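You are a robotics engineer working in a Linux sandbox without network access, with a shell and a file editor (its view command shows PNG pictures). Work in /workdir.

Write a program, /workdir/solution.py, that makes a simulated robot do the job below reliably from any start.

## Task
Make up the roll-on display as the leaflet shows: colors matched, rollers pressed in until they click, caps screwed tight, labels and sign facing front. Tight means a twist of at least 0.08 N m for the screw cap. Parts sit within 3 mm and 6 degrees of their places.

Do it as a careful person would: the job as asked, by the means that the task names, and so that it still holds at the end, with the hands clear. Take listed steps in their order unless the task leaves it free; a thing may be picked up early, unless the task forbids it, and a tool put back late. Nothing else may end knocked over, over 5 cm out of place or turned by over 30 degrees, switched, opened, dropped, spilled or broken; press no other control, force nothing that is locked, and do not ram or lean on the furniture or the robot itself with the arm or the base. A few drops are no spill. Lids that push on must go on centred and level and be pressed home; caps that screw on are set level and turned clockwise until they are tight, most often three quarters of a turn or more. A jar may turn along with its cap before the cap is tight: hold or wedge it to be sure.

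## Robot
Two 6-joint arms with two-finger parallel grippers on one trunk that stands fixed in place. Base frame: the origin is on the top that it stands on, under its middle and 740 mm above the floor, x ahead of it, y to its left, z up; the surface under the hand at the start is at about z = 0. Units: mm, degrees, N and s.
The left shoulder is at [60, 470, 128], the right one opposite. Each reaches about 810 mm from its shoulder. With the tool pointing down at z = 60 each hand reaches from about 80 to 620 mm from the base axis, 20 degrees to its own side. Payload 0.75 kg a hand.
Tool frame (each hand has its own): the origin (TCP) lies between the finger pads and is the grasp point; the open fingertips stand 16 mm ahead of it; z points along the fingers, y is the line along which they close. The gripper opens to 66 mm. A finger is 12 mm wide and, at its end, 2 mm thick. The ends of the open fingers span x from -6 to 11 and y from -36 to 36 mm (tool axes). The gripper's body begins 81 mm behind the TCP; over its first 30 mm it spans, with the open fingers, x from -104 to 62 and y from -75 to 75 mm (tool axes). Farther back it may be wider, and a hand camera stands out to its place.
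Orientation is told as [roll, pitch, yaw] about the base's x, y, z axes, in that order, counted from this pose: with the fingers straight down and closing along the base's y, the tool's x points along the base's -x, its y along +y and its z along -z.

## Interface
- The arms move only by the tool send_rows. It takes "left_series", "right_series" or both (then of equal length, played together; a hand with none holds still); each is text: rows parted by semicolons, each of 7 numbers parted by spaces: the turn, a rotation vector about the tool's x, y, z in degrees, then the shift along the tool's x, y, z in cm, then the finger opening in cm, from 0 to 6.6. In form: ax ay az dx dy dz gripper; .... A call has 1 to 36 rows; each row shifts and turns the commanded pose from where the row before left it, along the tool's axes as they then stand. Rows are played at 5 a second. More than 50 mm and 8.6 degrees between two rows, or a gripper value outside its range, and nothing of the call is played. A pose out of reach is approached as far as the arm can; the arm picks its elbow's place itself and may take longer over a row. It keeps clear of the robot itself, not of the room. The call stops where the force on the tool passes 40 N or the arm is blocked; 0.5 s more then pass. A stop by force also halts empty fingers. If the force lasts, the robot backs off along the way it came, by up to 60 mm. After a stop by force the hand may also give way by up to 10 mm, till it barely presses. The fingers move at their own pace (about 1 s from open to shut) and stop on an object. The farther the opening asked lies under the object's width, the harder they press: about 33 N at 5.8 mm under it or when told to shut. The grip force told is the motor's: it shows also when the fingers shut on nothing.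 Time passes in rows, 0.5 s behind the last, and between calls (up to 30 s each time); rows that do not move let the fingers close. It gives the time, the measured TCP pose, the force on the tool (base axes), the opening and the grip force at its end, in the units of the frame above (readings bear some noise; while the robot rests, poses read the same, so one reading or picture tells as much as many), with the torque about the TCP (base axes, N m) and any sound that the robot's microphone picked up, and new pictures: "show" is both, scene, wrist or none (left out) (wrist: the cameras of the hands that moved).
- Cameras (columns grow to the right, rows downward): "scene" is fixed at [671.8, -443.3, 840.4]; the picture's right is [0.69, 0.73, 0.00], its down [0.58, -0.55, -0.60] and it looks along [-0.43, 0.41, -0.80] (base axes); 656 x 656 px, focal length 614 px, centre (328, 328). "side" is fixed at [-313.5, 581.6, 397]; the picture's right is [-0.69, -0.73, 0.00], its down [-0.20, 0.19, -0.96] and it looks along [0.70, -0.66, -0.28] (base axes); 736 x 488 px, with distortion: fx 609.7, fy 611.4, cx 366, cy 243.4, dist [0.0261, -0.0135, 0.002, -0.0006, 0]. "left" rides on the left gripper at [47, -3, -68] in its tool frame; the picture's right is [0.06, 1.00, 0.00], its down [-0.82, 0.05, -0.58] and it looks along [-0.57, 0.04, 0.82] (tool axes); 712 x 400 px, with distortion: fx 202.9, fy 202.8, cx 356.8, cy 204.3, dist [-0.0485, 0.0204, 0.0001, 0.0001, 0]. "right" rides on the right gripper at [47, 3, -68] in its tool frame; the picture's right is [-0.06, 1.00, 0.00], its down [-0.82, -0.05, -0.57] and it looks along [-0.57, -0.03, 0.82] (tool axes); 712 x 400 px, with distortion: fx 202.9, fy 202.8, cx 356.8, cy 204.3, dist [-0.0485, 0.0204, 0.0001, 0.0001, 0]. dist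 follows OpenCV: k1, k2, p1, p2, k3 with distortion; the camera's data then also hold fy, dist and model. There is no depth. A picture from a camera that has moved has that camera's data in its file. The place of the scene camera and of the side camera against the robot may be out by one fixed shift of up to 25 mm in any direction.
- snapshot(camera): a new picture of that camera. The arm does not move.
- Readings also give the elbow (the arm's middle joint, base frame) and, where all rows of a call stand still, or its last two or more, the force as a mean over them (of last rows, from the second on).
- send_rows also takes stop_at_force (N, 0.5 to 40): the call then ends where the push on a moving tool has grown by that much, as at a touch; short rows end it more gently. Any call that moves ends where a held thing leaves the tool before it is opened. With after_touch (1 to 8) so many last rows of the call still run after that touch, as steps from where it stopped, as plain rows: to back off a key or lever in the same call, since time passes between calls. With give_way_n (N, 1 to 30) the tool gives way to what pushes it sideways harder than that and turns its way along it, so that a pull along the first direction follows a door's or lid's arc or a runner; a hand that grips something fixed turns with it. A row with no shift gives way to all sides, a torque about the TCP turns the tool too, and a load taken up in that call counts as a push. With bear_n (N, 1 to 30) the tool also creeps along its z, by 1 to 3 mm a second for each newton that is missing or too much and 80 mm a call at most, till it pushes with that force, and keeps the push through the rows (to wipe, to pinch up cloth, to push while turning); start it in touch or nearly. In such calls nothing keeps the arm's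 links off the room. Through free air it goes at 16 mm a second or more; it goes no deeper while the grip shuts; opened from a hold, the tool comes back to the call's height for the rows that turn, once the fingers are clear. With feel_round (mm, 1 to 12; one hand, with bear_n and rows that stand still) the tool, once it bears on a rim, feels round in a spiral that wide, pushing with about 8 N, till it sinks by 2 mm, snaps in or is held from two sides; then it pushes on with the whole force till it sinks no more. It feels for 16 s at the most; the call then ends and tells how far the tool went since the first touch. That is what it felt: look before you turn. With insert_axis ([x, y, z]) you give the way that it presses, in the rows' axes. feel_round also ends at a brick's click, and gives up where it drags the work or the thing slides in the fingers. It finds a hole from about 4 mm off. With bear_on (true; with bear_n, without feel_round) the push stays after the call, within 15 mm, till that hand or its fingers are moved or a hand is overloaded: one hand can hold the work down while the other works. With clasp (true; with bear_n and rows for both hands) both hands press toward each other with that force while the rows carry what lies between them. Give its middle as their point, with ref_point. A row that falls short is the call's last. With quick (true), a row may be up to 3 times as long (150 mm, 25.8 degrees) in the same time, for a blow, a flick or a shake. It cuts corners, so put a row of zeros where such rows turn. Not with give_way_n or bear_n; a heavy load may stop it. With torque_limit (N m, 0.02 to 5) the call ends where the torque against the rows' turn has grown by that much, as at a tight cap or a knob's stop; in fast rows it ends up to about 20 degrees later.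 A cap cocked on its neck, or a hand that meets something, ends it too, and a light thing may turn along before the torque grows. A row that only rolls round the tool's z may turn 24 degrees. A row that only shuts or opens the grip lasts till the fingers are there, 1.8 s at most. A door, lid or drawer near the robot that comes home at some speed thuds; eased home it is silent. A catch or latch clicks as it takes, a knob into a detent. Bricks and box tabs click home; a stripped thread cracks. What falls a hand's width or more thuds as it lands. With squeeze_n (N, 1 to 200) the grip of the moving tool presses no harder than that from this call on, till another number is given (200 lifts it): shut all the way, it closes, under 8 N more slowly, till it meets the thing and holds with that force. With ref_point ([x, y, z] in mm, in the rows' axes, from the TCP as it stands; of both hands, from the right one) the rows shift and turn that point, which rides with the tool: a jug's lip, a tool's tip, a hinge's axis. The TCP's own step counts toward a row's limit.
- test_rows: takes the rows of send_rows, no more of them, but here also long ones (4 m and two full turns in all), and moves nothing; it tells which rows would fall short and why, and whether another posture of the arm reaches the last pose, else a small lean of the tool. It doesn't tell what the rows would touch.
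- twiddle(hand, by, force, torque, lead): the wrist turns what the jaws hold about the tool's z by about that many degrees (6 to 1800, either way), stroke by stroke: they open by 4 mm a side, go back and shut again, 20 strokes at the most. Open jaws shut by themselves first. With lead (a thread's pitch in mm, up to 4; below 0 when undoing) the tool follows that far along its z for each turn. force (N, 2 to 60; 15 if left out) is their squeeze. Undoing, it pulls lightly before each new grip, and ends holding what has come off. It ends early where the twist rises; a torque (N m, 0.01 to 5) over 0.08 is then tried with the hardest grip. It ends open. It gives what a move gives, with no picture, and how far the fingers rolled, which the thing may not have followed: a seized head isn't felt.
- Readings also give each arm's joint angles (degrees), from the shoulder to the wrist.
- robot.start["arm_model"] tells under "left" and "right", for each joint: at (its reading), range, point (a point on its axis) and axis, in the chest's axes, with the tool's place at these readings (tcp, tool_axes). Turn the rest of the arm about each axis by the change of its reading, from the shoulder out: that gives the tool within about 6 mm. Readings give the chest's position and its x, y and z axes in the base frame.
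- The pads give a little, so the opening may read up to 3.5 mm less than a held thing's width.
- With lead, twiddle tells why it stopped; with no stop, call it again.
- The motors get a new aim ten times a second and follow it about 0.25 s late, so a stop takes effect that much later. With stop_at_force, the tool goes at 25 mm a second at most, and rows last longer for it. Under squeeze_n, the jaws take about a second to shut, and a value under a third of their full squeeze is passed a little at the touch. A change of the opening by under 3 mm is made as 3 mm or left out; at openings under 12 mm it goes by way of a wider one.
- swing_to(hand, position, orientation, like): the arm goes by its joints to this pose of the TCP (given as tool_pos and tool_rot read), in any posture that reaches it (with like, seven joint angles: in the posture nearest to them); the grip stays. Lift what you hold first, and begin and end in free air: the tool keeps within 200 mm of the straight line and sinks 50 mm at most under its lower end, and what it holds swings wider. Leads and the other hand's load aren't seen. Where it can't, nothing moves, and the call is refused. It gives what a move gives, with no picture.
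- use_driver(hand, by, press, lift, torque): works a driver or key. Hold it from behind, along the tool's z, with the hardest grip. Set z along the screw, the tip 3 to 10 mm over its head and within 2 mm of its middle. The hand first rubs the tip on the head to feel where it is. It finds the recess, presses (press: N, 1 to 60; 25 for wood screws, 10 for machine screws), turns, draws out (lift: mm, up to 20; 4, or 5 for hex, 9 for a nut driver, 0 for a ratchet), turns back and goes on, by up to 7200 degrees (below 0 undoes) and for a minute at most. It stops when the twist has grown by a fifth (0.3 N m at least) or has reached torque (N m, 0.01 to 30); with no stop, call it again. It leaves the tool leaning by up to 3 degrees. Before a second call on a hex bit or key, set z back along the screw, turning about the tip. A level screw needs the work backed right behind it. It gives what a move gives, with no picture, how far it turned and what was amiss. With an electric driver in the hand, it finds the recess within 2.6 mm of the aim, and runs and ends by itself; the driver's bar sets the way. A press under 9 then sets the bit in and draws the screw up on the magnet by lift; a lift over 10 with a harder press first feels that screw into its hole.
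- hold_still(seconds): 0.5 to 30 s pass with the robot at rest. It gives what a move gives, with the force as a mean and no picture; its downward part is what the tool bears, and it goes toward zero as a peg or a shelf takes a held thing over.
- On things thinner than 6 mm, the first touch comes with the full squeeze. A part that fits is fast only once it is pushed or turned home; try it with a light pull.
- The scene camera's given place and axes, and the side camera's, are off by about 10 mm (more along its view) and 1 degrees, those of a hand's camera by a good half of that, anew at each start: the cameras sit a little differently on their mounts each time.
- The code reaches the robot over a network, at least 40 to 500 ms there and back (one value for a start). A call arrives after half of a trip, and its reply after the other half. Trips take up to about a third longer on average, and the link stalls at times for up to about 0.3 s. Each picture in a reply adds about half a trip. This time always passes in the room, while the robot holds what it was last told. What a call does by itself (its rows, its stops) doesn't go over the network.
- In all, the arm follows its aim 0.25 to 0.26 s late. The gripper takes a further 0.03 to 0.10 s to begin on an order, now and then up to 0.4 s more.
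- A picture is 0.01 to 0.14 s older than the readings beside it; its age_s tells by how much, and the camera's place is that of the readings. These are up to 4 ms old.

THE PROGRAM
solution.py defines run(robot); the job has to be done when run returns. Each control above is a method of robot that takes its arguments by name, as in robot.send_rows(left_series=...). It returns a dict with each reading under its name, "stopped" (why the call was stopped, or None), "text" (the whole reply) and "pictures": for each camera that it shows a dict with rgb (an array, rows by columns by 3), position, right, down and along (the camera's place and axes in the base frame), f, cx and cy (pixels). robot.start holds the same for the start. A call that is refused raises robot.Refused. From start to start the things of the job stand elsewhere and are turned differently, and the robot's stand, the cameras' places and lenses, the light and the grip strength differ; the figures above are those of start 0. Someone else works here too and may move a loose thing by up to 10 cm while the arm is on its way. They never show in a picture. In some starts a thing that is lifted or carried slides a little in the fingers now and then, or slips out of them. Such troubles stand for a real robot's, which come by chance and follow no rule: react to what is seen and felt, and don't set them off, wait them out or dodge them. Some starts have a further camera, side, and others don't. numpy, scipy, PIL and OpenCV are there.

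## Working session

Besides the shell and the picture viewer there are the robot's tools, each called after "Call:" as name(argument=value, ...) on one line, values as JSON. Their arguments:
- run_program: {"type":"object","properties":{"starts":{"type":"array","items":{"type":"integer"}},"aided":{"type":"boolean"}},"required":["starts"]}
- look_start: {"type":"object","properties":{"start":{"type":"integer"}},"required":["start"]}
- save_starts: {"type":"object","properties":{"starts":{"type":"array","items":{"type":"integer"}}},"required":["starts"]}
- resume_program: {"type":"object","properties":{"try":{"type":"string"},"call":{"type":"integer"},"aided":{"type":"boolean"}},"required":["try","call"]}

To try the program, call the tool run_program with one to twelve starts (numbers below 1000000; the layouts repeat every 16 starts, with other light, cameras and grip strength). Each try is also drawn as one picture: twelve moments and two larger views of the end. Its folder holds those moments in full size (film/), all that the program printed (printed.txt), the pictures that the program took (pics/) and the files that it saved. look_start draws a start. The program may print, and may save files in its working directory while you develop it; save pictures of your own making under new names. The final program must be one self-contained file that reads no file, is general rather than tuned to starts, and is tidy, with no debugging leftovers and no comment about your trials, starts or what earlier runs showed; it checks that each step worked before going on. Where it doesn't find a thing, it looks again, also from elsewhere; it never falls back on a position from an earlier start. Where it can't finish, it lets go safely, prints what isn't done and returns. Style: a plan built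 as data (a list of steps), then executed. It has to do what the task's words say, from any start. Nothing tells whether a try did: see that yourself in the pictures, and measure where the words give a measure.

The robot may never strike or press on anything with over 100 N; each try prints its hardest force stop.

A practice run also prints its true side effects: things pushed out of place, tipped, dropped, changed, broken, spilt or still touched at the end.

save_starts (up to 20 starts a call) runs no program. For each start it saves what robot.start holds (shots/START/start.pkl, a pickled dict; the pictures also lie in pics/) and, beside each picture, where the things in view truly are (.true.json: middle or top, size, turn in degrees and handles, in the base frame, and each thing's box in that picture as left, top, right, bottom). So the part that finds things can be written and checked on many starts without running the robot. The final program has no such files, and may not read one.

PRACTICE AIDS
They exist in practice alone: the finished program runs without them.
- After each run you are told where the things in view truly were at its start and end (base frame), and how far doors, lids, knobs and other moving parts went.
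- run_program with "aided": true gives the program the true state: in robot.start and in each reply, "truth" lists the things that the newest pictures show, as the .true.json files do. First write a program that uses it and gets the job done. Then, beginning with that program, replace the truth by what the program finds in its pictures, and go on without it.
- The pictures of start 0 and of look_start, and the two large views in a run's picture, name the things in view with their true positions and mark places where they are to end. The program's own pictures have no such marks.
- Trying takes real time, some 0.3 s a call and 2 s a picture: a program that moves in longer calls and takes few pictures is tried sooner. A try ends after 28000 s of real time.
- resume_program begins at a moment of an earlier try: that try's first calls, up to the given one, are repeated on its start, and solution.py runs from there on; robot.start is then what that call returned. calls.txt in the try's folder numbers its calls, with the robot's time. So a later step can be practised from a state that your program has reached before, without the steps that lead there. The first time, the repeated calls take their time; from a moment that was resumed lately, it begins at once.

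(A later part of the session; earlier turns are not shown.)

```bash
cd /workdir && cat src/80_job.py
```

```text
# ---------------------------------------------------------------------------- the job

ROUND_SEARCH = 1.9 * np.array([(0, 0), (1, 0), (-1, 0), (0, 1), (0, -1), (2, 0), (-2, 0)])
SLOT_SEARCH = 1.2 * np.array([(0, k) for k in (0, 1, -1, 2, -2, 0, 3, -3)])
SIGN_TILT, SIGN_INSET = 8 * DEG, 6.0  # with which the sign's first corner goes into a slot
PRESS_FORCES = (24, 30)
TWIST_SQUEEZE, TIGHT = 24, .2  # N, and the N m to which a cap is twisted
TWIST_GRIP = tool_pose((0, 0, SHAPES['cap'].height + FINGERTIP - 17))


class Job(Handling):
    """The steps of the job. Each one checks its result, and may be tried again after a Trouble."""

    def pocket(self, color, rack=None):
        return (self.rack if rack is None else rack) @ shift(0, POCKET_Y[color], POCKET_FLOOR)

    @staticmethod
    def hide_load(view, arm):
        """Count what lies behind the held part as unseen."""
        for box in arm.held.blocks(arm.tool @ arm.grasp):
            view.hide(corners([box], .5))

    def rack_in(self, view, point):
        """The rack's pose as a view shows it near a point."""
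        seen, count = fit_pose([view], lambda view, T, reach: measure_rack(view, inv(T) @ view.camera, reach + 1),
                               self.rack, pose(place=point), IN_RACK * [1, 1, .6, .8, .8, .7], (4, 2, 1))
        note('  rack', count, apply(seen @ inv(self.rack), point) - point) #D
        return seen if count > 18 and norm(apply(seen @ inv(self.rack), point) - point) < 3.2 else self.rack

    def neck_offset(self, views, color):
        """How far off its known place some views show the neck of a bottle."""
        def measure(view, T, reach):
            points, *pixels = measure_outline(view, 'head', color, T @ shift(z=SEATS['plug']), reach)
            return joined(measure_outline(view, 'bottle', color, T, reach),
                          measure_silhouette(view, PLUGGED_NECK if plugged else NECK, T, reach),
                          *[(points + Z * SEATS['plug'], *pixels)] * plugged)

        T, plugged = self.parts['bottle', color].pose, self.parts['plug', color].seated
        seen, count = fit_pose(views, measure, T, T @ shift(z=76), IN_RACK * [1, 1, 1, .4, .4, .7], (4, 2, 1.2, 1))
        note('  neck', count, apply(seen, Z * 76) - apply(T, Z * 76)) #D
        return (apply(seen, Z * 76) - apply(T, Z * 76)) * (count > 15)

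    def sink(self, arm, target, rim, inside, search=ROUND_SEARCH):
        """Lower the held part past a rim till it is inside (heights over the target); gives its aim.

        Where it rests on the rim, it is lifted and tried a little along or across the line of sight.
        """
        ahead = unit((target[:3, 3] - (target @ inv(arm.grasp) @ arm.mount)[:3, 3]) * [1, 1, 0])
        top, slack = rim, 0
        for along, across in search:
            aim = pose(place=along * ahead + across * np.cross(Z, ahead)) @ target
            self.steer(arm, shift(z=rim + 4) @ aim)
            for height in np.linspace(rim, inside - 3.5, int((rim - inside) / 4) + 3):
                arm.move(shift(z=height) @ aim @ inv(arm.grasp), 6)
                reached = (arm.tool @ arm.grasp)[2, 3] - target[2, 3]
                note('  sink', round(height, 1), (arm.tool @ arm.grasp)[:3, 3] - target[:3, 3], arm.force) #D
                if reached - height > 5:
                    break
            if reached < inside + slack:
                return aim
            note('  MISSED the hole', arm.held.name) #D
            slack = reached - top if 0 < reached - top < 3.5 else slack
            rim = min(rim, max(reached + 2, 9))
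            arm.move(shift(z=max(rim, reached) + 7) @ aim @ inv(arm.grasp), 6)
            self.check_grasp(arm, self.look(arm))
        raise Trouble(f'the {arm.held.name} does not go into its place')

    def clear_away(self, kind, color):
        """Move a part to a free spot if it lies on the rack, or would be hard to take beside the full rack."""
        part = self.parts[kind, color]
        if part.pose is None:
            self.locate(part)
        things = self.fixtures() + [block(self.pocket(other), (-15, -15, 0), (15, 15, 94), 3) for other in range(6)]
        cost = np.min([self.hold_costs(arm, part, part.pose, things).min(1) + GRIPS[kind].costs for arm in self.arms])
        note('clear?', part.name, round(cost, 1)) if cost > 5 else 0 #D
        if self.ground(part.middle) in (POCKET_FLOOR, RACK_TOP) or cost > 7:
            self.move_aside(part)

    # ------------------------------------------------------------------------ bottles

    def stand_bottle(self, color):
        """Stand a bottle in the pocket of its color, its logo to the front."""
        bottle, rim = self.parts['bottle', color], RACK_TOP - POCKET_FLOOR
        for other in self.lying_about():
            if other is not bottle and not other.seated and norm((other.middle - self.pocket(color)[:3, 3])[:2]) < 36:
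                self.move_aside(other)
        arm = self.fetch(bottle, self.pocket(color)).arm
        self.carry(arm, self.pocket(color), rim + 32)
        self.steer(arm, shift(z=rim + 14) @ self.pocket(color), 3, 4)
        view = self.look(arm)
        self.check_grasp(arm, view)
        self.hide_load(view, arm)
        target = self.pocket(color, self.rack_in(view, self.pocket(color)[:3, 3] + Z * rim))
        self.sink(arm, target, rim, rim - 4)
        arm.move(shift(z=5) @ target @ inv(arm.grasp), 8)
        if self.touch_down(arm, target, 0, 7) > 7:
            raise Trouble(f'the {bottle.name} does not go down into its pocket')
        self.let_go(arm, self.pocket(color))
        self.check_bottle(color)

    def check_bottle(self, color):
        """See from the front that a bottle stands in its pocket and shows its logo."""
        bottle, front = self.parts['bottle', color], self.rack[:3, :3] @ unit(np.array([-1, 0, .9]))
        view = self.look_at(bottle.middle + Z * 10, lambda d: 6 * angle_between(d, front), [bottle])
        seen = self.refit(view, bottle, bottle.pose, IN_RACK * [2, 2, 6, 1, 1, 2], bottle.pose)
        off = None if seen is None else log6(inv(self.pocket(color, self.rack_in(view, bottle.middle))) @ seen)
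        note('check bottle', None if off is None else (off[:3] / DEG, off[3:], logo_shares([(view, seen)], color))) #D
        if off is None or norm(off[3:]) > 6 or norm(off[:3]) > 6 * DEG:
            bottle.missed = True
            raise Trouble(f'the {bottle.name} does not stand in its pocket')
        if not logo_shares([(view, seen)], color)[0] > .3:
            bottle.views = [view]
            raise Trouble(f'the {bottle.name} does not face front')
        bottle.seated = True

    # ------------------------------------------------------------------------ plugs and caps

    def put_on(self, part, liking, rim, inside):
        """Set a plug or a cap loosely on its bottle, whose neck is seen from two places on the way."""
        def first_clear(places):
            for place in places:
                q = arm.ik(pose(place=place) @ tool, arm.ik(tool))
                if not np.isnan(q).any() and arm_clearance(arm, q, arm.opening, self.obstacles(arm)) > 6:
                    break
            return pose(place=place) @ target

        leg = self.fetch(part, self.seat(part), liking)
        arm, target, tool = leg.arm, leg.target, leg.target @ leg.grip
        eye = ((tool @ arm.mount)[:3, 3] - target[:3, 3]) * [1, 1, 0]
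        aside = max(62 - norm(eye), 0)
        side = np.cross(Z, unit(eye)) * 45 * (norm(eye) > 75)
        views = [self.carry(arm, first_clear([side + Z * HOVER, Z * HOVER - side, Z * HOVER]), 0)]
        self.hide_load(views[0], arm)
        self.steer(arm, shift(z=HOVER) @ target, 6, 6)
        self.steer(arm, first_clear([unit(eye) * aside + Z * (rim + 7 + aside / 2), Z * (rim + 7)]), 2.5, 2.5)
        views.append(self.look(arm))
        self.check_grasp(arm, views[1])
        self.hide_load(views[1], arm)
        target = pose(place=self.neck_offset(views, part.color)) @ target
        aim = self.sink(arm, target, rim, inside)
        height = self.touch_down(arm, aim, inside - 4, 3)
        note('put on', part.name, round(height, 1)) #D
        self.let_go(arm, self.seat(part) @ shift(z=4 if part.kind == 'cap' else 2))

    def seat_gap(self, part):
        """How far above its seat a plug or a cap is seen from the front; NaN if it isn't seen there."""
        stack = [self.parts[kind, part.color] for kind in SHAPES]
        bottle, front = stack[0], self.rack[:3, :3] @ np.array([-1, 0, .5])
        view = self.look_at(apply(bottle.pose, Z * 65), lambda d: 6 * angle_between(d, front), stack)
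        base = self.refit(view, bottle, bottle.pose, IN_RACK * [5, 5, 6, 1, 1, 2])
        if base is not None:
            seat = base @ shift(z=SEATS[part.kind])
            seen = self.refit(view, part, seat @ shift(z=1.5), np.array([DEG, DEG, .1 * DEG, .2, .2, 3]), seat)
            note('gap', part.name, None if seen is None else log6(inv(seat) @ seen) / ([DEG] * 3 + [1] * 3), 'bottle', log6(inv(self.pocket(part.color)) @ base) / ([DEG] * 3 + [1] * 3), 'elev', round(90 - angle_between(view.eye - seat[:3, 3], Z) / DEG)) #D
            if seen is not None:
                return apply(inv(seat), seen[:3, 3])[2]
        part.missed = True
        return np.nan

    def fit_plug(self, color):
        """Set a roller plug in its bottle's neck, take it again from above, and press till it clicks."""
        plug, grips = self.parts['plug', color], GRIPS['plug']
        if plug.missed or not self.on_bottle(plug):
            self.put_on(plug, np.where(grips.tilts < 0, 1.5, 0), 9, 4.4)
        things, steep = self.obstacles(without=[plug]), np.where(grips.depths == 4, np.abs(grips.tilts), 90)[:, None]
        costs = [self.hold_costs(arm, plug, plug.pose, things) + np.where(steep > 30, np.inf, steep / 5)
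                 for arm in self.arms]
        leg = min((self.best_leg(arm, plug, plug.pose, cost, plug.pose, cost) for arm, cost in zip(self.arms, costs)),
                  key=lambda leg: leg.cost)
        if not np.isfinite(leg.cost):
            raise Trouble(f'the {plug.name} cannot be pressed from above')
        arm, width = leg.arm, grips.widths[leg.number]
        plug.failed_at.append(leg.source @ leg.grip)
        self.close_in(arm, plug, leg.source, leg.grip, width)
        arm.fingers(0)
        top, clicked = arm.tool[2, 3], False
        for force in PRESS_FORCES * int(abs(arm.opening - width + 1) < 3.5):
            arm.send(np.zeros((14, 6)), bear_n=force, insert_axis=(-arm.tool[2, :3]).tolist())
            note('press', grips.tilts[leg.number], force, round(arm.tool[2, 3] - top, 1), arm.force, arm.heard) #D
            arm.aim, clicked = None, 'snap' in arm.heard or 'click' in arm.heard
            if clicked:
                break
        arm.follow([arm.q])
        self.withdraw(arm, plug, width)
        gap = self.seat_gap(plug)
        if not gap < (2.5 if clicked else .7):
            raise Trouble(f'the {plug.name} did not click home')
        plug.pose, plug.seated = self.seat(plug), True

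    def twisting_arm(self, cap):
        """The arm that can roll its hand right round a cap with the least lean."""
        def cost(arm):
            T = arm.leaned(cap.pose @ TWIST_GRIP, 6)
            q = joint_angles(arm.shoulder, T) - arm.offsets + np.outer(np.arange(24) * 15 * DEG, np.arange(6) == 5)
            if np.isnan(q).any() or arm_clearance(arm, q, 38, self.obstacles(without=[cap])).min() < 0:
                return np.inf
            return angle_between(T[:3, 2], -Z) + norm(cap.middle - arm.shoulder) / 1e5

        arm = min(self.arms, key=cost)
        if not np.isfinite(cost(arm)):
            raise Trouble(f'the {cap.name} cannot be turned from above')
        return arm

    def twist(self, arm):
        """Turn what the fingers hold clockwise as far as the wrist goes; tells if it came tight."""
        def roll(degrees, count, **options):
            arm.send(np.tile(np.r_[0, 0, degrees * DEG, 0, 0, 0], (count, 1)), **options)
            arm.aim = None
            return arm.torque @ -arm.tool[:3, 2]

        while arm.q[5] < 135 * DEG:
            torque = roll(8, min(int((150 - arm.q[5] / DEG) / 8), 36), bear_n=4, torque_limit=.15)
            note('twist', round(arm.q[5] / DEG), round(torque, 2), round(arm.tool[2, 3], 1), arm.opening, arm.force) #D
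            if abs(arm.opening - 26) > 3.5:
                raise Trouble('the cap is not between the fingers')
            if arm.reply['stopped']:
                torques = [0.0]
                while len(torques) < 9 and max(torques) < TIGHT:
                    torques.append(roll(2.2, 1))
                note('  tighten', np.round(np.array(torques) * 100)) #D
                if max(torques) >= TIGHT or sorted(torques)[-3] > .7 * TIGHT:
                    return True
        return False

    def screw_cap(self, color):
        """Set a cap on its bottle, take it again from above, and screw it tight."""
        cap = self.parts['cap', color]
        if cap.missed or not self.on_bottle(cap):
            self.put_on(cap, np.abs(GRIPS['cap'].tilts) / 60, 30, 8)
        arm, tight = self.twisting_arm(cap), False
        q = joint_angles(arm.shoulder, arm.leaned(cap.pose @ TWIST_GRIP, 6)) - arm.offsets
        grip = TWIST_GRIP @ spin(Z, -155 * DEG - q[5])
        start = arm.leaned(self.close_in(arm, cap, cap.pose, grip, 27, 32) @ grip, 6)
        for _ in range(4):
            arm.fingers(0, TWIST_SQUEEZE)
            tight = self.twist(arm)
            if tight:
                break
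            arm.fingers(39)
            arm.follow([np.r_[arm.q[:5], -155 * DEG]])
            arm.settle(start, 1.2, 2.5, PADS[:3, 3], 3)
        self.withdraw(arm, cap, 27)
        gap = self.seat_gap(cap)
        if not (tight and gap < 3):
            raise Trouble(f'the {cap.name} did not come tight')
        cap.pose, cap.seated = self.seat(cap), True

    # ------------------------------------------------------------------------ the sign

    def watch_sign(self, observer, guesses):
        """The sign's pose in its own plane, as an arm sees it from the front near some guesses; else None."""
        front = guesses[0][:3, :3] @ [-1, .15 * observer.side, .75]
        for _ in range(3):
            view = self.look_at(apply(guesses[0], Z * 60), lambda d: 16 * angle_between(d, front),
                                [self.sign], [observer], (170, 200, 240))
            view.camera = self.rack @ inv(self.rack_in(view, self.slot[:3, 3])) @ view.camera
            view.eye = view.camera[:3, 3]
            fits = [fit_pose([view], measure_sign, T, T @ shift(z=100), SIGN_FACE_ON, (8, 4, 2, 1.2)) for T in guesses]
            seen, count = max(fits, key=lambda fit: fit[1] * (1 + .05 * (fit is fits[0])))
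            note('watch sign', count, log6(inv(guesses[0]) @ seen) / ([DEG] * 3 + [1] * 3), round(logo_contrast([view], seen), 2)); tr(self, 'sign', seen) #D
            if count > 35 and logo_contrast([view], seen) > .5:
                return seen
        return None

    def watch_held_sign(self, arm):
        """Measure with the other hand's camera, if that can see it, how the sign hangs in the fingers."""
        T = arm.tool @ arm.grasp
        pads = pose(T[:3, :3], (arm.tool @ PADS)[:3, 3])
        guesses = [pads @ spin(X, turn * DEG) @ shift(z=-slide) @ inv(pads) @ T
                   for slide in (0, 7, 14) for turn in (0, -5, 5, -10, 10, -16, 16)]
        with contextlib.suppress(NoWay):
            seen = self.watch_sign(self.arms[arm is self.arms[0]], guesses)
            arm.grasp = arm.grasp if seen is None else inv(arm.tool) @ seen

    def slot_sign(self, arm, goal):
        """Set the held sign in a slot: one corner first, then up against the slot's end, upright and down."""
        def tilted(inset, height, tilt):
            return goal @ corner @ shift(0, -end * inset, height) @ spin(X, -end * tilt) @ inv(corner)

        end = np.sign(inv(arm.grasp)[1, 3])
        corner, rim = shift(y=end * SIGN_BOX[1, 1]), max(self.ground(goal[:3, 3]), HOLDER_BOX[1, 2]) - goal[2, 3]
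        self.carry(arm, tilted(SIGN_INSET, 0, SIGN_TILT), HOVER + 6)
        self.steer(arm, tilted(SIGN_INSET, rim + 20, SIGN_TILT), 1.5, 2)
        self.watch_held_sign(arm)
        self.steer(arm, tilted(SIGN_INSET, rim + 8, SIGN_TILT), 1.5, 2)
        view = self.look(arm)
        self.check_grasp(arm, view)
        self.hide_load(view, arm)
        if self.ground(goal[:3, 3]):
            goal = self.rack_in(view, apply(goal @ corner, Z * rim)) @ inv(self.rack) @ goal
        tr(self, 'sign', arm.tool @ arm.grasp) #D
        target = tilted(SIGN_INSET, 0, SIGN_TILT)
        goal = self.sink(arm, target, rim, rim - 6, SLOT_SEARCH) @ inv(target) @ goal
        for inset, depth, tilt in ((-4, 9, SIGN_TILT), (-4, 9, 0), (-2, 14, 0)):
            arm.move(tilted(inset, rim - depth, tilt) @ inv(arm.grasp), 4)
            note('  slot', log6(inv(goal) @ arm.tool @ arm.grasp) / ([DEG] * 3 + [1] * 3), arm.force) #D
        if self.touch_down(arm, goal, rim - 16, 3) > 5:
            raise Trouble('the sign does not go down into the slot')
        arm.fingers(12)
        arm.settle(goal @ inv(arm.grasp), 1, 3, PADS[:3, 3], 3)
        self.let_go(arm, goal)

    def set_down(self, arm, target, above=3):
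        if arm.held is self.sign:
            self.slot_sign(arm, target)
        else:
            super().set_down(arm, target, above)

    def stand_sign(self):
        """Stand the sign in the rack's slot, and see that it is down, upright and facing front."""
        arm = self.fetch(self.sign, self.slot).arm
        self.slot_sign(arm, self.slot)
        view = self.look_at(apply(self.slot, Z * SIGN_BOX[1, 2]),
                            lambda d: 12 * np.abs(d @ self.slot[:3, 0]) + 3 * angle_between(d, Z),
                            [self.sign], distances=(125, 165))
        lean = sign_lean(view, self.slot)
        self.park(arm)
        seen = self.watch_sign(self.arms[arm is self.arms[0]], [self.slot])
        if seen is None:
            raise Trouble('the front of the sign is not seen at the slot')
        off = log6(inv(self.slot) @ seen)
        note('sign off', lean / DEG, off / ([DEG] * 3 + [1] * 3)) #D
        if abs(lean) > 1.6 * DEG or abs(off[0]) > 2 * DEG or norm(off[3:]) > 5:
            raise Trouble('the sign does not stand upright in its slot')
        self.sign.seated = True

    def finish(self):
        """Leave both hands empty, open and clear of the display."""
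        self.recover()
        for arm in self.arms:
            with contextlib.suppress(Trouble):
                if arm.held:
                    below = pose(place=-Z * (arm.tool @ arm.grasp)[2, 3]) @ arm.tool @ arm.grasp
                    self.touch_down(arm, below, (arm.tool @ arm.grasp)[2, 3], 10)
                    self.let_go(arm, arm.tool @ arm.grasp)
                self.park(arm)
                arm.fingers(OPEN)


# ---------------------------------------------------------------------------- the plan

Step = collections.namedtuple('Step', 'stage text action arguments needs')
TRIES = 8


def make_plan():
    """The leaflet's steps in their order; each names the steps that it builds on."""
    survey = Step('survey', 'find the rack and the parts', Job.set_up, (), ())
    clearing = [Step('clearing', f'move the {name} {kind} out of the way', Job.clear_away, (kind, color), (survey,))
                for kind in SHAPES for color, name in enumerate(COLORS)]
    bottles = [Step('bottles', f'stand the {name} bottle in its pocket', Job.stand_bottle, (color,), (survey,))
               for color, name in enumerate(COLORS)]
    plugs = [Step('plugs', f'press in the {name} roller', Job.fit_plug, (color,), (bottles[color],))
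             for color, name in enumerate(COLORS)]
    caps = [Step('caps', f'screw on the {name} cap', Job.screw_cap, (color,), (plugs[color],))
            for color, name in enumerate(COLORS)]
    sign = Step('sign', 'stand the sign in its slot', Job.stand_sign, (), (survey,))
    return [survey, *clearing, *bottles, *plugs, *caps, sign]


def attempt(job, step):
    """Carry out a step; whatever goes wrong, the hands are freed again. Tells whether it worked."""
    try:
        if any(arm.held for arm in job.arms):
            raise Trouble('a hand is not free')
        if job.calibrated:
            job.find_missed()
        step.action(job, *step.arguments)
        save_state(job, step.text) if step.stage != 'clearing' else 0 #D
        return True
    except Exception as trouble:
        print(f'Could not {step.text} at this try: {trouble}')
        note('TROUBLE', step.text, '|', trouble if isinstance(trouble, Trouble) else traceback.format_exc()) #D
        job.recover()
        return False


def run(robot):
    """Work through the plan stage by stage; a step that failed is tried again after the others of its stage."""
    job, plan, done = Job(robot), make_plan(), set()
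    job = Job(Count(robot)) #D
    for _, steps in itertools.groupby(plan, key=lambda step: step.stage):
        for step in list(steps) * TRIES:
            if step not in done and done.issuperset(step.needs) and attempt(job, step):
                done.add(step)
    job.finish()
    undone = [step.text for step in plan if step not in done and step.stage != 'clearing']
    print('Not done: ' + '; '.join(undone) if undone else 'The display is made up.')
    note('END', undone); dump(job) #D
```

```bash
cd /workdir && grep -n 'rose cap\|=====\|   !' runs/040_start46/out.txt | sed -n 1,200p | cut -c1-220 | awk '/rose cap/{f=1} f' | head -90
```

```text
34:find rose cap 0.85 (array([ 221.7, -450.1,   14.5]), np.True_)
47:===== find the rack and the parts call 70 wall 211
141:===== stand the lavender bottle in its pocket call 171 wall 377
175:===== stand the rose bottle in its pocket call 205 wall 413
211:===== stand the orange bottle in its pocket call 242 wall 456
274:===== stand the lemon bottle in its pocket call 315 wall 534
341:===== stand the mint bottle in its pocket call 385 wall 611
402:===== stand the juniper bottle in its pocket call 446 wall 679
441:   ! 493 send_rows {'heard': 'snap'} None
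447:===== press in the lavender roller call 500 wall 723
485:   ! 544 send_rows {'heard': 'snap'} None
491:===== press in the rose roller call 551 wall 772
529:   ! 596 send_rows {'heard': 'snap'} None
535:===== press in the orange roller call 603 wall 819
598:   ! 670 send_rows {'heard': 'snap'} None
604:===== press in the lemon roller call 677 wall 892
644:   ! 720 send_rows {'heard': 'snap'} None
650:===== press in the mint roller call 727 wall 938
714:   ! 793 send_rows {'heard': 'snap'} None
720:===== press in the juniper roller call 800 wall 1021
766:   ! 856 send_rows {'stopped in row 32 (left hand)': 'the torque grew by the amount asked; the commanded pose is now the measured one'} stopped in row 32 (left hand): the torque grew by the amount asked; the commande
773:===== screw on the lavender cap call 869 wall 1086
775:locate rose cap 1 [(np.float64(0.91), array([ 222.1, -450.3,   14.5]), np.True_), (np.float64(0.9), array([ 222.3, -450.2,   13.6]), np.True_)]
779:plan rose cap right direct 3.72 grip 17 tilts [-30, 60] [398.7   9.1  72. ]
781:missed? rose cap True
782:  refit rose cap 0 0.0
783:TROUBLE screw on the rose cap | the rose cap has left its place
786:find rose cap 0.92 (array([ 201.3, -535. ,   14.2]), np.True_)
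832:   ! 938 send_rows {'stopped in row 31 (right hand)': 'the torque grew by the amount asked; the commanded pose is now the measured one'} stopped in row 31 (right hand): the torque grew by the amount asked; the comman
839:===== screw on the orange cap call 946 wall 1163
883:   ! 1003 send_rows {'stopped in row 30 (right hand)': 'the torque grew by the amount asked; the commanded pose is now the measured one'} stopped in row 30 (right hand): the torque grew by the amount asked; the comma
890:===== screw on the lemon cap call 1011 wall 1225
934:   ! 1061 send_rows {'stopped in row 31 (right hand)': 'the torque grew by the amount asked; the commanded pose is now the measured one'} stopped in row 31 (right hand): the torque grew by the amount asked; the comma
941:===== screw on the mint cap call 1069 wall 1278
987:   ! 1121 send_rows {'stopped in row 31 (right hand)': 'the torque grew by the amount asked; the commanded pose is now the measured one'} stopped in row 31 (right hand): the torque grew by the amount asked; the comma
994:===== screw on the juniper cap call 1129 wall 1330
996:locate rose cap 1 [(np.float64(0.93), array([ 201.1, -535.5,   13.1]), np.True_), (np.float64(0.93), array([ 201.5, -535.2,   13.7]), np.True_)]
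998:nudge rose cap right 5.5 [-0.7  0.7  0. ] [-0.5 -0.5 -0.7] [ 226.  -540.5   22.4]
1000:  refit rose cap 27 0.88
1004:  refit rose cap 34 0.94
1008:locate rose cap 1 [(np.float64(0.94), array([ 184.9, -529.7,   13.6]), np.True_), (np.float64(0.94), array([ 184.8, -529.8,   13.6]), np.True_)]
1012:nudge rose cap right 7.3 [-0.3  1.   0. ] [-0.7 -0.3 -0.7] [ 204.1 -547.1   22.9]
1014:  refit rose cap 32 0.89
1018:  refit rose cap 40 0.94
1022:locate rose cap 1 [(np.float64(0.94), array([ 180.6, -508.7,   13.8]), np.True_), (np.float64(0.93), array([ 180.7, -508.5,   13.5]), np.True_)]
1026:plan rose cap right relay 19.17 grip 52 tilts [-15, 0] [ 180.  -137.    13.5]
1027:   ! 1165 send_rows {'right hand out of reach, approached as far as the arm can': "row 12 (row 12: the arm would meet the robot's body; short by 5.0 mm and 7.0 degrees)"} None
1028:   ! 1167 send_rows {'right hand out of reach, approached as far as the arm can': "row 2 (row 2: the arm would meet the robot's body; short by 6.0 mm and 6.0 degrees)"} None
1029:TROUBLE screw on the rose cap | the right arm falls short
1031:locate rose cap 1 [(np.float64(0.9), array([ 181. , -508.3,   13.4]), np.True_), (np.float64(0.9), array([ 180.9, -508.4,   13.4]), np.True_)]
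1033:plan rose cap right relay 21.99 grip 52 tilts [-15, 0] [ 180.  -137.    13.5]
1034:   ! 1175 send_rows {'right hand out of reach, approached as far as the arm can': "row 5 (row 5: the arm would meet the robot's body; short by 9.0 mm and 3.0 degrees)"} None
1035:   ! 1177 send_rows {'right hand out of reach, approached as far as the arm can': "row 2 (row 2: the arm would meet the robot's body; short by 10.0 mm and 4.0 degrees)"} None
1036:TROUBLE screw on the rose cap | the right arm falls short
1039:locate rose cap 1 [(np.float64(0.9), array([ 180.8, -508.1,   13.3]), np.True_), (np.float64(0.9), array([ 180.8, -508.2,   13.3]), np.True_)]
1041:plan rose cap right relay 25.15 grip 52 tilts [-15, 0] [ 180.  -137.    13.5]
1043:   ! 1185 send_rows {'right hand out of reach, approached as far as the arm can': "row 18 (row 18: the arm would meet the robot's body; short by 10.0 mm and 6.0 degrees)"} None
1044:   ! 1187 send_rows {'right hand out of reach, approached as far as the arm can': "row 3 (row 3: the arm would meet the robot's body; short by 11.0 mm and 7.0 degrees)"} None
1045:TROUBLE screw on the rose cap | the right arm falls short
1047:locate rose cap 1 [(np.float64(0.95), array([ 180.6, -508.5,   13.5]), np.True_), (np.float64(0.95), array([ 180.6, -508.5,   13.5]), np.True_)]
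1049:plan rose cap right relay 28.3 grip 52 tilts [-15, 0] [ 180.  -137.    13.5]
1051:  refit rose cap 83 0.94
1055:  refit rose cap 74 0.95
1057:   ! 1201 send_rows {'right hand out of reach, approached as far as the arm can': "row 3 (row 3: the arm would meet the robot's body; short by 6.0 mm and 0.0 degrees)"} None
1058:TROUBLE screw on the rose cap | the right arm falls short
1060:locate rose cap 1 [(np.float64(0.89), array([ 180.5, -508.5,   13.7]), np.True_), (np.float64(0.89), array([ 180.5, -508.6,   13.7]), np.True_)]
1062:plan rose cap right relay 31.64 grip 52 tilts [-15, 0] [ 180.  -137.    13.5]
1064:  refit rose cap 79 0.95
1067:   ! 1211 send_rows {'right hand out of reach, approached as far as the arm can': "row 2 (row 2: the arm would meet the robot's body; short by 6.0 mm and 0.0 degrees)"} None
1068:TROUBLE screw on the rose cap | the right arm falls short
1071:locate rose cap 1 [(np.float64(0.92), array([ 181. , -508.2,   13.5]), np.True_), (np.float64(0.92), array([ 181. , -508.2,   13.5]), np.True_)]
1073:plan rose cap right relay 34.04 grip 52 tilts [-15, 0] [ 180.  -137.    13.5]
1076:  refit rose cap 73 0.94
1080:  refit rose cap 76 0.95
1094:locate rose cap 1 [(np.float64(0.91), array([ 176.6, -120.7,   13.5]), np.True_), (np.float64(0.9), array([ 176.6, -120.9,   13.5]), np.True_)]
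1098:plan rose cap right direct 3.0 grip 16 tilts [-40, 50] [398.7   9.1  72. ]
1100:  refit rose cap 84 0.94
1104:  refit rose cap 73 0.94
1129:put on rose cap 3.8
1131:  refit rose cap 25 0.49
1134:  refit rose cap 46 0.8
1139:   ! 1308 send_rows {'stopped in row 31 (left hand)': 'the torque grew by the amount asked; the commanded pose is now the measured one'} stopped in row 31 (left hand): the torque grew by the amount asked; the comman
1144:  refit rose cap 61 0.87
1145:gap rose cap [ 0.2  0.   0.  -0.  -0.1  0.1] bottle [ 0.1 -0.2 -1.2  2.   0.5 -1. ] elev 32
1146:===== screw on the rose cap call 1318 wall 1587
1186:===== stand the sign in its slot call 1374 wall 1635
```

```bash
cd /workdir && cat src/60_scene.py
```

```text
# ---------------------------------------------------------------------------- the workplace

BOXES = {'bottle': (((-15, -15, 0), (15, 15, 64), 2), ((-10, -10, 64), (10, 10, 76), 10)),
         'plug': (((-9.4, -9.4, 0), (9.4, 9.4, 27), 9.4),),
         'cap': (((-13.5, -13.5, 0), (13.5, 13.5, 34), 13.5),),
         'sign': ((*SIGN_BOX, 0),)}
TABLE, POST = ((-500, -900, -100), (900, 900, 0)), ((-70, -55, 0), (55, 55, 900), 50)
WALL, SILL = ((-500, -900, 0), (900, -610, 900)), ((-500, -900, 280), (900, -585, 900))
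ARM_BOXES = ((1, (-50, -55, 0), (70, 55, 340)), (2, (-50, -50, -50), (50, 50, 320)),
             (6, (-110, -80, -240), (70, 80, -60)), (6, (-30, -60, -60), (35, 60, 20)))
SLIDE = 14.0  # room left under a carried part, which may slide in the fingers

# Where to look from, for the left hand; the right one mirrors them. The surveys give x, y, tilt (degrees)
# and finger opening; the rack's views give the place against the rack, then yaw, tilt and roll (degrees).
SURVEY = ((410, 380, 12, 25), (280, 380, 0, 45), (140, 210, -10, 66), (150, 40, -10, 66),
          (280, 130, 0, 66), (410, 130, 12, 66))
SECOND_SURVEY = ((340, 470, 10, 66), (470, 260, 15, 66), (330, 230, 0, 66), (160, 300, -20, 66),
                 (70, 170, -20, 66), (250, 20, 0, 66), (400, 20, 20, 66))
RACK_VIEWS = ((0, 90, 150, 0, 0, 0), (-10, 80, 160, -70, 0, 0), (-70, 40, 170, 0, 30, 0),
              (-40, 90, 170, -60, 30, 0), (-120, 40, 140, -45, 50, 0), (-20, 150, 180, -20, 0, -25),
              (-20, 100, 170, 0, 0, 20), (-30, 130, 170, 170, -15, 0))


class Part:
    """A part of the display, and what is known about it."""

    def __init__(self, kind, color=None):
        self.kind, self.color = kind, color
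        self.name = kind if color is None else f'{COLORS[color]} {kind}'
        self.pose, self.views, self.failed_at = None, [], []
        self.missed, self.seated = True, False

    @property
    def middle(self):
        return apply(self.pose, Z * BOXES[self.kind][-1][1][2] / 2)

    def blocks(self, T=None):
        return [block(self.pose if T is None else T, *box) for box in BOXES[self.kind]]

    def balls(self):
        if self.kind == 'sign':
            return np.array([(0, y, z, 6.0) for y in np.linspace(-51, 51, 8) for z in np.linspace(4, 136, 9)])
        radius = SHAPES[self.kind].radius + 3 * (self.kind == 'bottle')
        heights = np.linspace(radius * .8, SHAPES[self.kind].height - radius * .8, 4)
        return np.array([(0, 0, z, radius) for z in heights])


class Workplace:
    """The arms and everything on the table: finds things, and moves the arms clear of them."""

    def __init__(self, robot):
        self.robot, self.arms = robot, [Arm(robot, name) for name in ('left', 'right')]
        self.rack = self.leaflet = self.holder = None
        self.parts = {(kind, color): Part(kind, color) for kind in SHAPES for color in range(6)}
        self.sign, self.calibrated = Part('sign'), False
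        self.last_eyes = collections.deque([np.zeros(3)], 8)

    def everything(self):
        return [*self.parts.values(), self.sign]

    def lying_about(self):
        held = [arm.held for arm in self.arms]
        return [part for part in self.everything() if part.pose is not None and part not in held]

    @property
    def slot(self):
        """Where the sign belongs."""
        return self.rack @ shift(SLOT_X, 0, SLOT_FLOOR)

    def seat(self, part):
        """Where a plug or a cap belongs on its bottle."""
        return self.parts['bottle', part.color].pose @ shift(z=SEATS[part.kind])

    def on_bottle(self, part):
        return (part.pose is not None and part.kind in SEATS and self.parts['bottle', part.color].seated
                and norm(part.pose[:3, 3] - self.seat(part)[:3, 3]) < 7 and part.pose[2, 2] > np.cos(8 * DEG))

    def ground(self, points):
        """The height of what a part would rest on at some points."""
        x, y = np.moveaxis(apply(inv(self.rack), points)[..., :2], -1, 0)
        pocket = (np.abs(x) < POCKET_HALF) & (np.abs(y[..., None] - POCKET_Y).min(-1) < POCKET_HALF)
        return np.select([pocket, (x > RACK_FRONT) & (x < RACK_BACK) & (np.abs(y) < RACK_HALF),
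                          (np.abs(x - STRIP_X) < 20) & (np.abs(y) < 153)], [POCKET_FLOOR, RACK_TOP, STRIP_TOP], 0.0)

    def fixtures(self):
        """What stands fixed, the table first; wide zones are kept out of for what isn't found yet."""
        things = [block(pose(), *box) for box in (TABLE, WALL, SILL, POST)]
        margin = 0 if self.calibrated else 30
        if not self.calibrated:
            things.append(block(pose(), (40, -560, 0), (620, 560, 90 if self.holder is not None else 160)))
        if self.leaflet is None:
            leaflet, half = standing(410 if self.rack is None else self.rack[0, 3] + 100, -60), 330
        else:
            leaflet, half = self.leaflet, LEAFLET_HALF + 12 + margin
        things.append(block(leaflet @ spin(Y, LEAFLET_LEAN),
                            (-5 - margin, -half, -20), (120, half, LEAFLET_LENGTH + 5)))
        if self.holder is not None:
            things.append(block(self.holder, *HOLDER_BOX))
            if not self.calibrated:
                things.append(block(self.holder, (-35, -85, 0), (35, 85, 160)))
        if self.calibrated:
            ends = np.r_[RACK_HALF, np.c_[POCKET_Y + POCKET_HALF, POCKET_Y - POCKET_HALF].ravel(), -RACK_HALF]
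            boxes = [((-20, low, 0), (20, high, RACK_TOP)) for high, low in ends.reshape(-1, 2)] + [
                ((RACK_FRONT, -RACK_HALF, 0), (-POCKET_HALF, RACK_HALF, RACK_TOP)),
                ((POCKET_HALF, -RACK_HALF, 0), (RACK_BACK, RACK_HALF, RACK_TOP)),
                ((-14, -RACK_HALF - 22, 0), (14, RACK_HALF + 22, POCKET_FLOOR - 2)),
                ((STRIP_X - 21, -155, 0), (STRIP_X + 21, 155, STRIP_TOP))]
            things += [block(self.rack, *box) for box in boxes]
        return things

    def obstacles(self, arm=None, without=()):
        """Fixtures and parts, and with an arm given also the other arm."""
        things = self.fixtures() + [b for part in self.lying_about() if part not in without for b in part.blocks()]
        for other in self.arms:
            if arm not in (None, other):
                frames = other.frames(other.q)
                things += [block(frames[link], low, high) for link, low, high in ARM_BOXES]
                if other.held:
                    things += other.held.blocks(frames[6] @ other.grasp)
        return things

    def risks(self):
        """Where a loose thing would be in the way if someone had moved it unseen."""
        loose = [part for part in self.lying_about() if not part.seated]
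        return [block(standing(*part.middle[:2]), (-125, -125, -200), (125, 125, 2 * part.middle[2] + 4), 125)
                for part in loose]

    # ------------------------------------------------------------------------ moving in free air

    @staticmethod
    def carrying_route(arm, start, goal, part, grasp, opening, things, thorough=True):
        load = carried(grasp, part.balls())
        load = np.vstack([load, carried(pose(place=-SLIDE * arm.fk(start)[2, :3]), load)])
        upright = part.kind in ('bottle', 'sign') and all((arm.fk(end) @ grasp)[2, 2] > .95 for end in (start, goal))
        return find_route(arm, start, goal, opening, things, (), load, grasp[:3, 2] if upright else None, thorough)

    def travel(self, arm, q, tries=2):
        """Bring an arm, with what it holds, to joint angles by a clear way; anew from where it falls short."""
        things = self.obstacles(arm)
        try:
            if arm.held:
                arm.follow(self.carrying_route(arm, arm.q, q, arm.held, arm.grasp, arm.opening, things), 22)
            else:
                arm.follow(find_route(arm, arm.q, q, max(arm.grip, arm.opening), things, self.risks()), 35)
        except FellShort:
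            if tries == 1:
                raise
            self.travel(arm, q, tries - 1)

    def try_to_go(self, arm, T):
        """Go to a pose, or to one a little higher or nearer; tells whether that was possible."""
        inward = unit((arm.shoulder - T[:3, 3]) * [1, 1, 0])
        poses = pose(place=[inward * d + Z * h for h in (0, 30, 60) for d in (0, 20, 45, 80)]) @ T
        for q in arm.ik(poses):
            if not np.isnan(q).any() and arm_clearance(arm, q, OPEN, self.obstacles(arm)) > 5:
                try:
                    self.travel(arm, q)
                    return True
                except NoWay:
                    continue
        return False

    def park(self, arm):
        if norm(arm.tool[:3, 3] - arm.parked[:3, 3]) > 20:
            self.travel(arm, arm.ik(arm.parked))

    def make_room(self, arm):
        """Park the other arm, unless it holds something."""
        for other in self.arms:
            if other is not arm and not other.held:
                self.park(other)

    # ------------------------------------------------------------------------ looking

    def prepare(self, view):
        """Keep the rack's color patches from being taken for parts."""
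        for color, y in enumerate(POCKET_Y):
            view.hide(apply(self.rack, [(PATCH_X + a, y + b, RACK_TOP) for a in (-9, 9) for b in (-24, 24)]), color)
        return view

    def in_sight(self, eyes, point, things):
        rays = point + np.linspace(.02, .75, 50)[:, None] * (eyes[..., None, :] - point)
        return clearance(np.concatenate([rays, np.ones_like(rays[..., :1])], -1), things) > 0

    def look(self, arm):
        """Take a picture, and note which loose parts it misses at their places."""
        view = self.prepare(arm.look())
        for part in self.lying_about():
            if part.kind in SHAPES and not (part.seated or part.missed) and norm(part.middle - view.eye) < 300:
                score, pixels = overlap(view, part.kind, part.color, part.pose)
                around = part.middle + np.array([X, -X, Y, -Y, Z]) * 8
                if pixels > 80 and score < .03 and (view.classes_of(around) != HIDDEN).all():
                    things = self.obstacles(arm, [part]) + (arm.held.blocks(arm.tool @ arm.grasp) if arm.held else [])
                    part.missed = all(self.in_sight(view.eye, point, things) for point in around)
                    note('missed?', part.name, part.missed) #D
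        return view

    def look_at(self, point, wish, without=(), arms=None, distances=(125, 165, 215, 290)):
        """A picture of a point, from the direction that costs least by wish(directions to the eye).

        Places that were looked from just before are avoided.
        """
        azimuth, slant, distance = (grid.ravel() for grid in np.meshgrid(
            np.arange(0, 360, 20) * DEG, np.array([8, 25, 42, 58, 72]) * DEG, np.array(distances, float)))
        turns = spin(Z, azimuth) @ spin(Y, 12 * DEG - slant) @ pose(FINGERS_DOWN)
        towards = apply(spin(Z, azimuth) @ spin(Y, -slant), [Z])[:, 0]
        eyes, options = point + towards * distance[:, None], []
        free = self.in_sight(eyes, point, self.obstacles(without=without))
        repeats = (norm(eyes[:, None] - np.array(self.last_eyes)) < 40).sum(1)
        for arm in arms or self.arms:
            tools = pose(place=eyes) @ turns @ pose(place=-arm.mount[:3, 3])
            q = arm.ik(tools)
            good = free & ~np.isnan(q).any(1)
            gaps = arm_clearance(arm, q[good], OPEN, self.obstacles(arm if arms else None))
            costs = (wish(towards[good]) + (distance[good] / 150) ** 1.5 + 2.5 * repeats[good]
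                     + .4 * posture_cost(q[good]) + .12 * norm(q[good] - arm.q)
                     + np.maximum(125 - tools[good, 2, 3], 0) / 30
                     + np.where(gaps < 15, np.inf, 12 / np.maximum(gaps, 1)))
            options += [(cost, arm, joints) for cost, joints in zip(costs, q[good]) if np.isfinite(cost)]
        for _, arm, q in sorted(options, key=lambda option: option[0])[:8]:
            self.make_room(arm)
            self.last_eyes.append((arm.fk(q) @ arm.mount)[:3, 3])
            try:
                arm.grip = OPEN if arm_clearance(arm, arm.q, OPEN, self.obstacles(arm)) > 3 else arm.grip
                self.travel(arm, q)
                return self.look(arm)
            except NoWay:
                continue
        raise NoWay('there is no place to look from')

    def survey(self, arm, stations, look):
        """Pictures from high over the table, at those of the stations that can be reached."""
        self.make_room(arm)
        views = []
        for x, y, tilt, opening in stations:
            if self.try_to_go(arm, tool_pose((x, y * arm.side, 235), 0, tilt * DEG)):
                arm.grip = opening if not self.calibrated else OPEN
                arm.fingers(arm.grip)
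                views.append(look(arm))
        return views

    # ------------------------------------------------------------------------ finding

    def find_fixtures(self, views):
        for view in views:
            view.update()
            self.prepare(view)
        self.leaflet = find_leaflet(views, self.rack)
        self.find_sign(views)

    def find_sign(self, views):
        def free(points):
            off_rack = (np.abs(apply(inv(self.rack), points)[..., :2] - (10, 0)) > (55, 185)).any(-1)
            return off_rack & (points[..., 0] > 200) & (points[..., 0] < 600)

        self.holder = find_holder(views, free)
        if self.holder is not None:
            self.sign.pose, self.sign.missed = self.holder @ shift(z=SIGN_FOOT), False

    def set_up(self):
        """Calibrate both arms at the rack, and find the fixtures and the parts."""
        def sight(new):
            views.extend(new)
            for view in new:
                view.update()
                rough = spot_rack(view)
                exact = rough and camera_from_rack(view, rough[1], (8, 4, 2.5, 2))
                if exact:
                    sightings.append((view, *exact))
                    self.rack = rough[0] if self.rack is None else self.rack

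        views, sightings, finger_views = [], [], []
        for stations in (SURVEY, SECOND_SURVEY):
            for arm in self.arms:
                new = self.survey(arm, stations, Arm.look)
                finger_views += new if stations is SURVEY else []
                fit_mount(arm, [view for view in finger_views if view.arm is arm])
                sight(new)
            if sightings:
                self.rack = calibrate(self.arms, self.rack, sightings, finger_views)
                self.find_fixtures(views)
                if self.holder is not None and self.leaflet is not None:
                    break
        if not sightings:
            raise Trouble('the rack is not to be seen')
        for arm in self.arms[::-1]:
            self.make_room(arm)
            for x, y, z, *angles in RACK_VIEWS:
                yaw, tilt, roll = np.multiply(angles, (arm.side, 1, arm.side)) * DEG
                place = (self.rack[0, 3] + x, y * arm.side + min(self.rack[1, 3], 0) * (arm.side < 0) / 2, z)
                if self.try_to_go(arm, tool_pose(place, yaw, tilt, roll)):
                    sight([arm.look()])
        if min(sum(view.arm is arm for view, *_ in sightings) for arm in self.arms) < 4:
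            raise Trouble('the rack was seen too seldom to calibrate the arms')
        self.rack = calibrate(self.arms, self.rack, sightings, finger_views)
        self.find_fixtures(views)
        self.calibrated = True
        note('cal', [sum(view.arm is arm for view, *_ in sightings) for arm in self.arms], self.rack[:2, 3], [a.offsets / DEG for a in self.arms]) #D
        self.find_parts(views, list(self.parts.values()))
        self.find_missed()

    def may_lie(self, part, place):
        """Whether a place is on the table and not taken by a known thing of the part's color."""
        known = [other.middle for other in self.lying_about()
                 if other is not part and other.color == part.color and not other.missed]
        at_leaflet = self.leaflet is not None and (apply(inv(self.leaflet), place)[0] > 0
                                                   and abs(apply(inv(self.leaflet), place)[1]) < LEAFLET_HALF)
        return (-60 < place[0] < 680 and abs(place[1]) < 610 and not at_leaflet
                and all(norm((place - other)[:2]) > 19 for other in known))

    def search_seat(self, views, part):
        """Scores and poses of a plug or cap if it sat loosely on its bottle, level or askew."""
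        if part.kind not in SEATS or not self.parts['bottle', part.color].seated:
            return []
        kind, color, found = 'head' if part.kind == 'plug' else part.kind, part.color, []
        pivot = self.parts['bottle', color].pose @ shift(z=NECK.height)
        near = best_views(views, kind, color, self.seat(part) @ shift(z=2), 3)
        for axis in [0 * X, *Turned.ring(6)] if near else []:
            askew = norm(axis)
            T = pivot @ spin(axis, 18 * DEG) @ inv(pivot) @ self.seat(part) @ shift(z=2.5 + 3 * askew)
            T, count = fit_part(near, kind, color, T, IN_RACK * ([60, 60, 1, .7, .7, 2] if askew else 1), pivot)
            if count > 15:
                found.append((agreement(views, kind, color, T) - .05 * askew, T))
        return sorted(found, key=lambda f: -f[0])

    def find_parts(self, views, wanted, least=.45):
        """Look for parts in views; those of one color can't share a place."""
        def apart(choice):
            places = [middle_of(part.kind, T)[:2] for part, (_, T) in zip(group, choice) if T is not None]
            return all(norm(a - b) > 19 for a, b in itertools.combinations(places, 2))

        for known, view in itertools.product(self.lying_about(), views):
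            if known.kind in SHAPES and not known.seated and known not in wanted:
                view.hide(corners(known.blocks()[:1], 1.5), known.color)
        for color in range(6):
            group = [part for part in wanted if part.color == color]
            options = [search_part(views, part.kind, color, self.ground, lambda place: self.may_lie(part, place))
                       + self.search_seat(views, part) + [(least, None)] for part in group]
            best = max(filter(apart, itertools.product(*options)), key=lambda choice: sum(c[0] for c in choice))
            for part, (score, T) in zip(group, best):
                if T is not None:
                    part.pose, part.missed, part.views = T, False, best_views(views, part.kind, color, T, 6)
                note('find', part.name, round(score, 2), None if T is None else (part.middle, is_lying(T))) #D

    def find_missed(self):
        """Look for the parts whose places are unknown: near the last place, then everywhere."""
        def missed():
            return [part for part in self.parts.values() if part.missed]

        views = []
        for part in missed():
            if part.pose is not None and part.missed:
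                place = np.r_[part.middle[:2], 110 if abs(apply(inv(self.rack), part.middle)[0]) < 45 else 35]
                for direction in (X, -X):
                    with contextlib.suppress(NoWay):
                        views.append(self.look_at(place, lambda d: 3 * angle_between(d, Z + .3 * direction), [part],
                                                  distances=(295 - place[2], 345 - place[2])))
                if views:
                    self.find_parts(views, missed(), .55)
        for stations, arm in itertools.product((SECOND_SURVEY, SURVEY), self.arms):
            if missed():
                views += self.survey(arm, stations, self.look)
                self.find_parts(views, missed(), .5)
        for y in (-130, 0, 130) * bool(missed()):
            with contextlib.suppress(NoWay):
                views.append(self.look_at(apply(self.rack, (25, y, RACK_TOP)),
                                          lambda d: 6 * angle_between(d, Z + X / 4),
                                          self.everything(), distances=(190, 230)))
        if missed():
            self.find_parts(views, missed(), .5)
        for part in missed():
            part.pose, part.missed = None, False


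def posture_cost(q):
    """Grows toward the joints' limits and toward a straight wrist or elbow."""
    room = np.minimum(q - JOINT_LOW, JOINT_HIGH - q) / DEG
    return ((np.maximum(1 - room / 12, 0) ** 2).sum(-1) + 3 * np.maximum(1 - np.abs(q[..., 4]) / (25 * DEG), 0) ** 2
            + 3 * np.maximum(1 - (q[..., 2] - JOINT_LOW[2]) / (22 * DEG), 0) ** 2
            + .15 * np.abs(q[..., 3]) + .04 * q[..., 5] ** 2)
```

```bash
cd /workdir && grep -n 'lemon plug\|lemon roller\|   !\|shut\|  at \|RELIEF\|in hand' runs/040_start47/out.txt | sed 's/np.float64//g; s/array//g; s/np\.//g; s/  */ /g' | cut -c1-170 | awk '/locate lemon plug/{f=1} f' | grep -v 'torque grew' | awk '/plan lemon plug|nudge lemon/{k=14} /lemon/{print; next} k>0{print; k--}' | head -90
```

```text
463:locate lemon plug 1 [((0.78), ([ 217.1, -150. , 19.5]), True_), ((0.77), ([ 217. , -149.9, 19.7]), True_)]
465:locate lemon plug 2 [((0.57), ([ 218.7, -152.1, 17. ]), False_), ((0.55), ([ 216. , -149.6, 19.1]), True_)]
466:plan lemon plug right direct 3.37 grip 11 tilts [1, 0] [344.4 -61.4 75. ]
468: refit lemon plug 21 0.33
469:TROUBLE press in the lemon roller | the lemon plug has left its place
472:find lemon plug 0.79 (([ 218.4, -159.2, 19.9]), True_)
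484: ! 521 send_rows {'left hand out of reach, approached as far as the arm can': "row 3 (row 3: the arm would meet the robot's body; short by 4.0 mm and 0.0 degrees)"} N
497: at [0. 0.2 0. ] [0.6 0. 1.5] 23.92309960872106
507:missed? lemon plug False
512:missed? lemon plug False
515: RELIEF [ 0.2 1.3 13. ]
516: at [0.2 0.3 0.1] [0.1 0. 5. ] 23.071455053804797
517: shut 16.5 33.1
520: in hand [ 0.1 -0.3 0.4] [-0.2 0.6 -0.2] 16.2
523: in hand [-0. 0.3 -0.1] [ 0.3 -0.1 0.2] 16.2
542: at [-0. -0. 0.1] [-0.2 -0.5 -0.5] 15.911942939823689
543: shut 17.4 32.7
546: in hand [ 0. -0.1 -0.1] [ 0.1 -0.4 -0.2] 17.4
549: in hand [ 0. -0.5 -0. ] [-0.6 0.2 -0. ] 17.4
552: in hand [-0. -0. 0.] [-0.2 0. 0.2] 17.4
560: in hand [-0. -0.1 0.1] [-0.1 -0. 0.1] 17.4
566: in hand [ 0. -0.1 -0.1] [-0.1 -0. 0.1] 17.4
588:locate lemon plug 1 [((0.85), ([ 217.3, -158.8, 19.3]), True_), ((0.85), ([ 217.1, -158.4, 20.8]), True_)]
590:plan lemon plug right direct 6.63 grip 44 tilts [-4, 90] [344.4 -61.4 75. ]
592: refit lemon plug 46 0.87
596: refit lemon plug 43 0.87
598: RELIEF [-4.5 -8.8 30.5]
599: at [-0.2 0.6 0.2] [1.4 1.2 7.9] 31.71033192229835
600: shut 0.0 25.8
601:TROUBLE press in the lemon roller | the grip on the lemon plug is not right
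613: RELIEF [-7.2 14.3 16.9]
614: at [-0. -0.2 0.1] [ 0.2 -0.6 1.2] 18.10876244918741
615: shut 17.7 32.9
618: in hand [-0. -0.1 0. ] [-0.3 0.5 -0.2] 17.7
622: in hand [0. 0.1 0. ] [-0.3 -0.2 -0.3] 17.7
626: in hand [-0. 0. 0.] [ 0. 0. -0.] 17.7
641: at [-0. -0. 0.1] [ 0.4 -0.2 0.7] 106.84276561038581
642: ! 695 send_rows {'heard': 'snap'} None
650:locate lemon plug 1 [((0.82), ([ 219. , -158.9, 20.7]), True_), ((0.81), ([ 219.1, -159. , 20.7]), True_)]
654:plan lemon plug right direct 6.63 grip 41 tilts [-34, 60] [344.4 -61.4 75. ]
656: refit lemon plug 48 0.85
660: refit lemon plug 24 0.91
662: RELIEF [ -5.1 -12.3 15.2]
663: at [-0.5 0.6 -0.4] [1.4 1.1 4.8] 30.68725987724156
664: shut 0.0 23.6
665:TROUBLE press in the lemon roller | the grip on the lemon plug is not right
667:locate lemon plug 1 [((0.87), ([ 222. , -160.4, 17. ]), True_), ((0.85), ([ 222. , -160.9, 20.3]), True_)]
669:nudge lemon plug right 10.8 [-0.9 -0.5 0. ] [ 0. 0. -1.] [ 233.4 -149.8 33.6]
671: refit lemon plug 28 0.81
675: refit lemon plug 17 0.8
677: at [ 0.2 -0.3 0.2] [ 0.2 -0.4 0.5] 31.791080331279545
679:locate lemon plug 1 [((0.82), ([ 212.4, -163.7, 20.6]), True_), ((0.82), ([ 212.3, -163.6, 20.6]), True_)]
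683:plan lemon plug right direct 7.49 grip 28 tilts [24, -70] [344.4 -61.4 75. ]
685: refit lemon plug 26 0.71
686:locate lemon plug 1 [((0.71), ([ 212.9, -167.4, 19.1]), True_), ((0.67), ([ 213.3, -169.9, 19.4]), True_)]
690: refit lemon plug 33 0.67
692: RELIEF [-3.9 -6.2 15.2]
693: at [ 0.5 -0.5 0.2] [1. 1.1 4.9] 33.73944909553815
694: shut 0.0 26.4
695:TROUBLE press in the lemon roller | the grip on the lemon plug is not right
697:locate lemon plug 1 [((0.86), ([ 213.5, -161.9, 20.6]), True_), ((0.86), ([ 213.5, -161.9, 20.7]), True_)]
701:plan lemon plug right direct 8.77 grip 20 tilts [-4, 90] [344.4 -61.4 75. ]
703: refit lemon plug 51 0.85
707: refit lemon plug 55 0.88
709: at [-0.2 0.1 -0.1] [0.6 0.1 0.3] 21.49980883607998
710: shut 17.7 33.2
713: in hand [-0. 0.4 -0.1] [-0.5 -0. 0.5] 17.7
716: in hand [ 0. -0.7 0.2] [0. 0. 0.6] 17.7
719: in hand [-0. -0.3 0.1] [-0.2 -0.1 0.4] 17.7
725: MISSED the hole lemon plug
728: in hand [-0. -0.1 0. ] [-0.2 0.1 0.4] 17.7
733: MISSED the hole lemon plug
736: in hand [ 0. -0.1 0.1] [ 0.1 -0. 0.3] 17.7
743:put on lemon plug 0.3
745: refit lemon plug 33 0.63
748: refit lemon plug 26 0.7
750: at [-0. -0.1 0. ] [ 0.2 -0.3 -0. ] 106.28086147194081
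751: ! 816 send_rows {'heard': 'snap'} None
755: refit lemon plug 35 0.74
756:gap lemon plug [ 0.1 -0.4 0. -0. 0. -0.1] bottle [-0.1 -0.2 -0. 1. -0.3 -0.3] elev 47
757:===== press in the lemon roller call 823 wall 1076
770: at [ 0.1 -0. 0.1] [-0.4 0.8 0.7] 26.47221089942579
771: shut 25.2 33.1
774: in hand [ 0.1 0.4 -0.1] [ 0.4 -0.4 -1.7] 25.2
777: in hand [-0.1 0.1 0.1] [ 1. 0.1 -0.9] 25.2
780: in hand [-0. 0.1 0. ] [ 0.4 0. -0.7] 25.2
```

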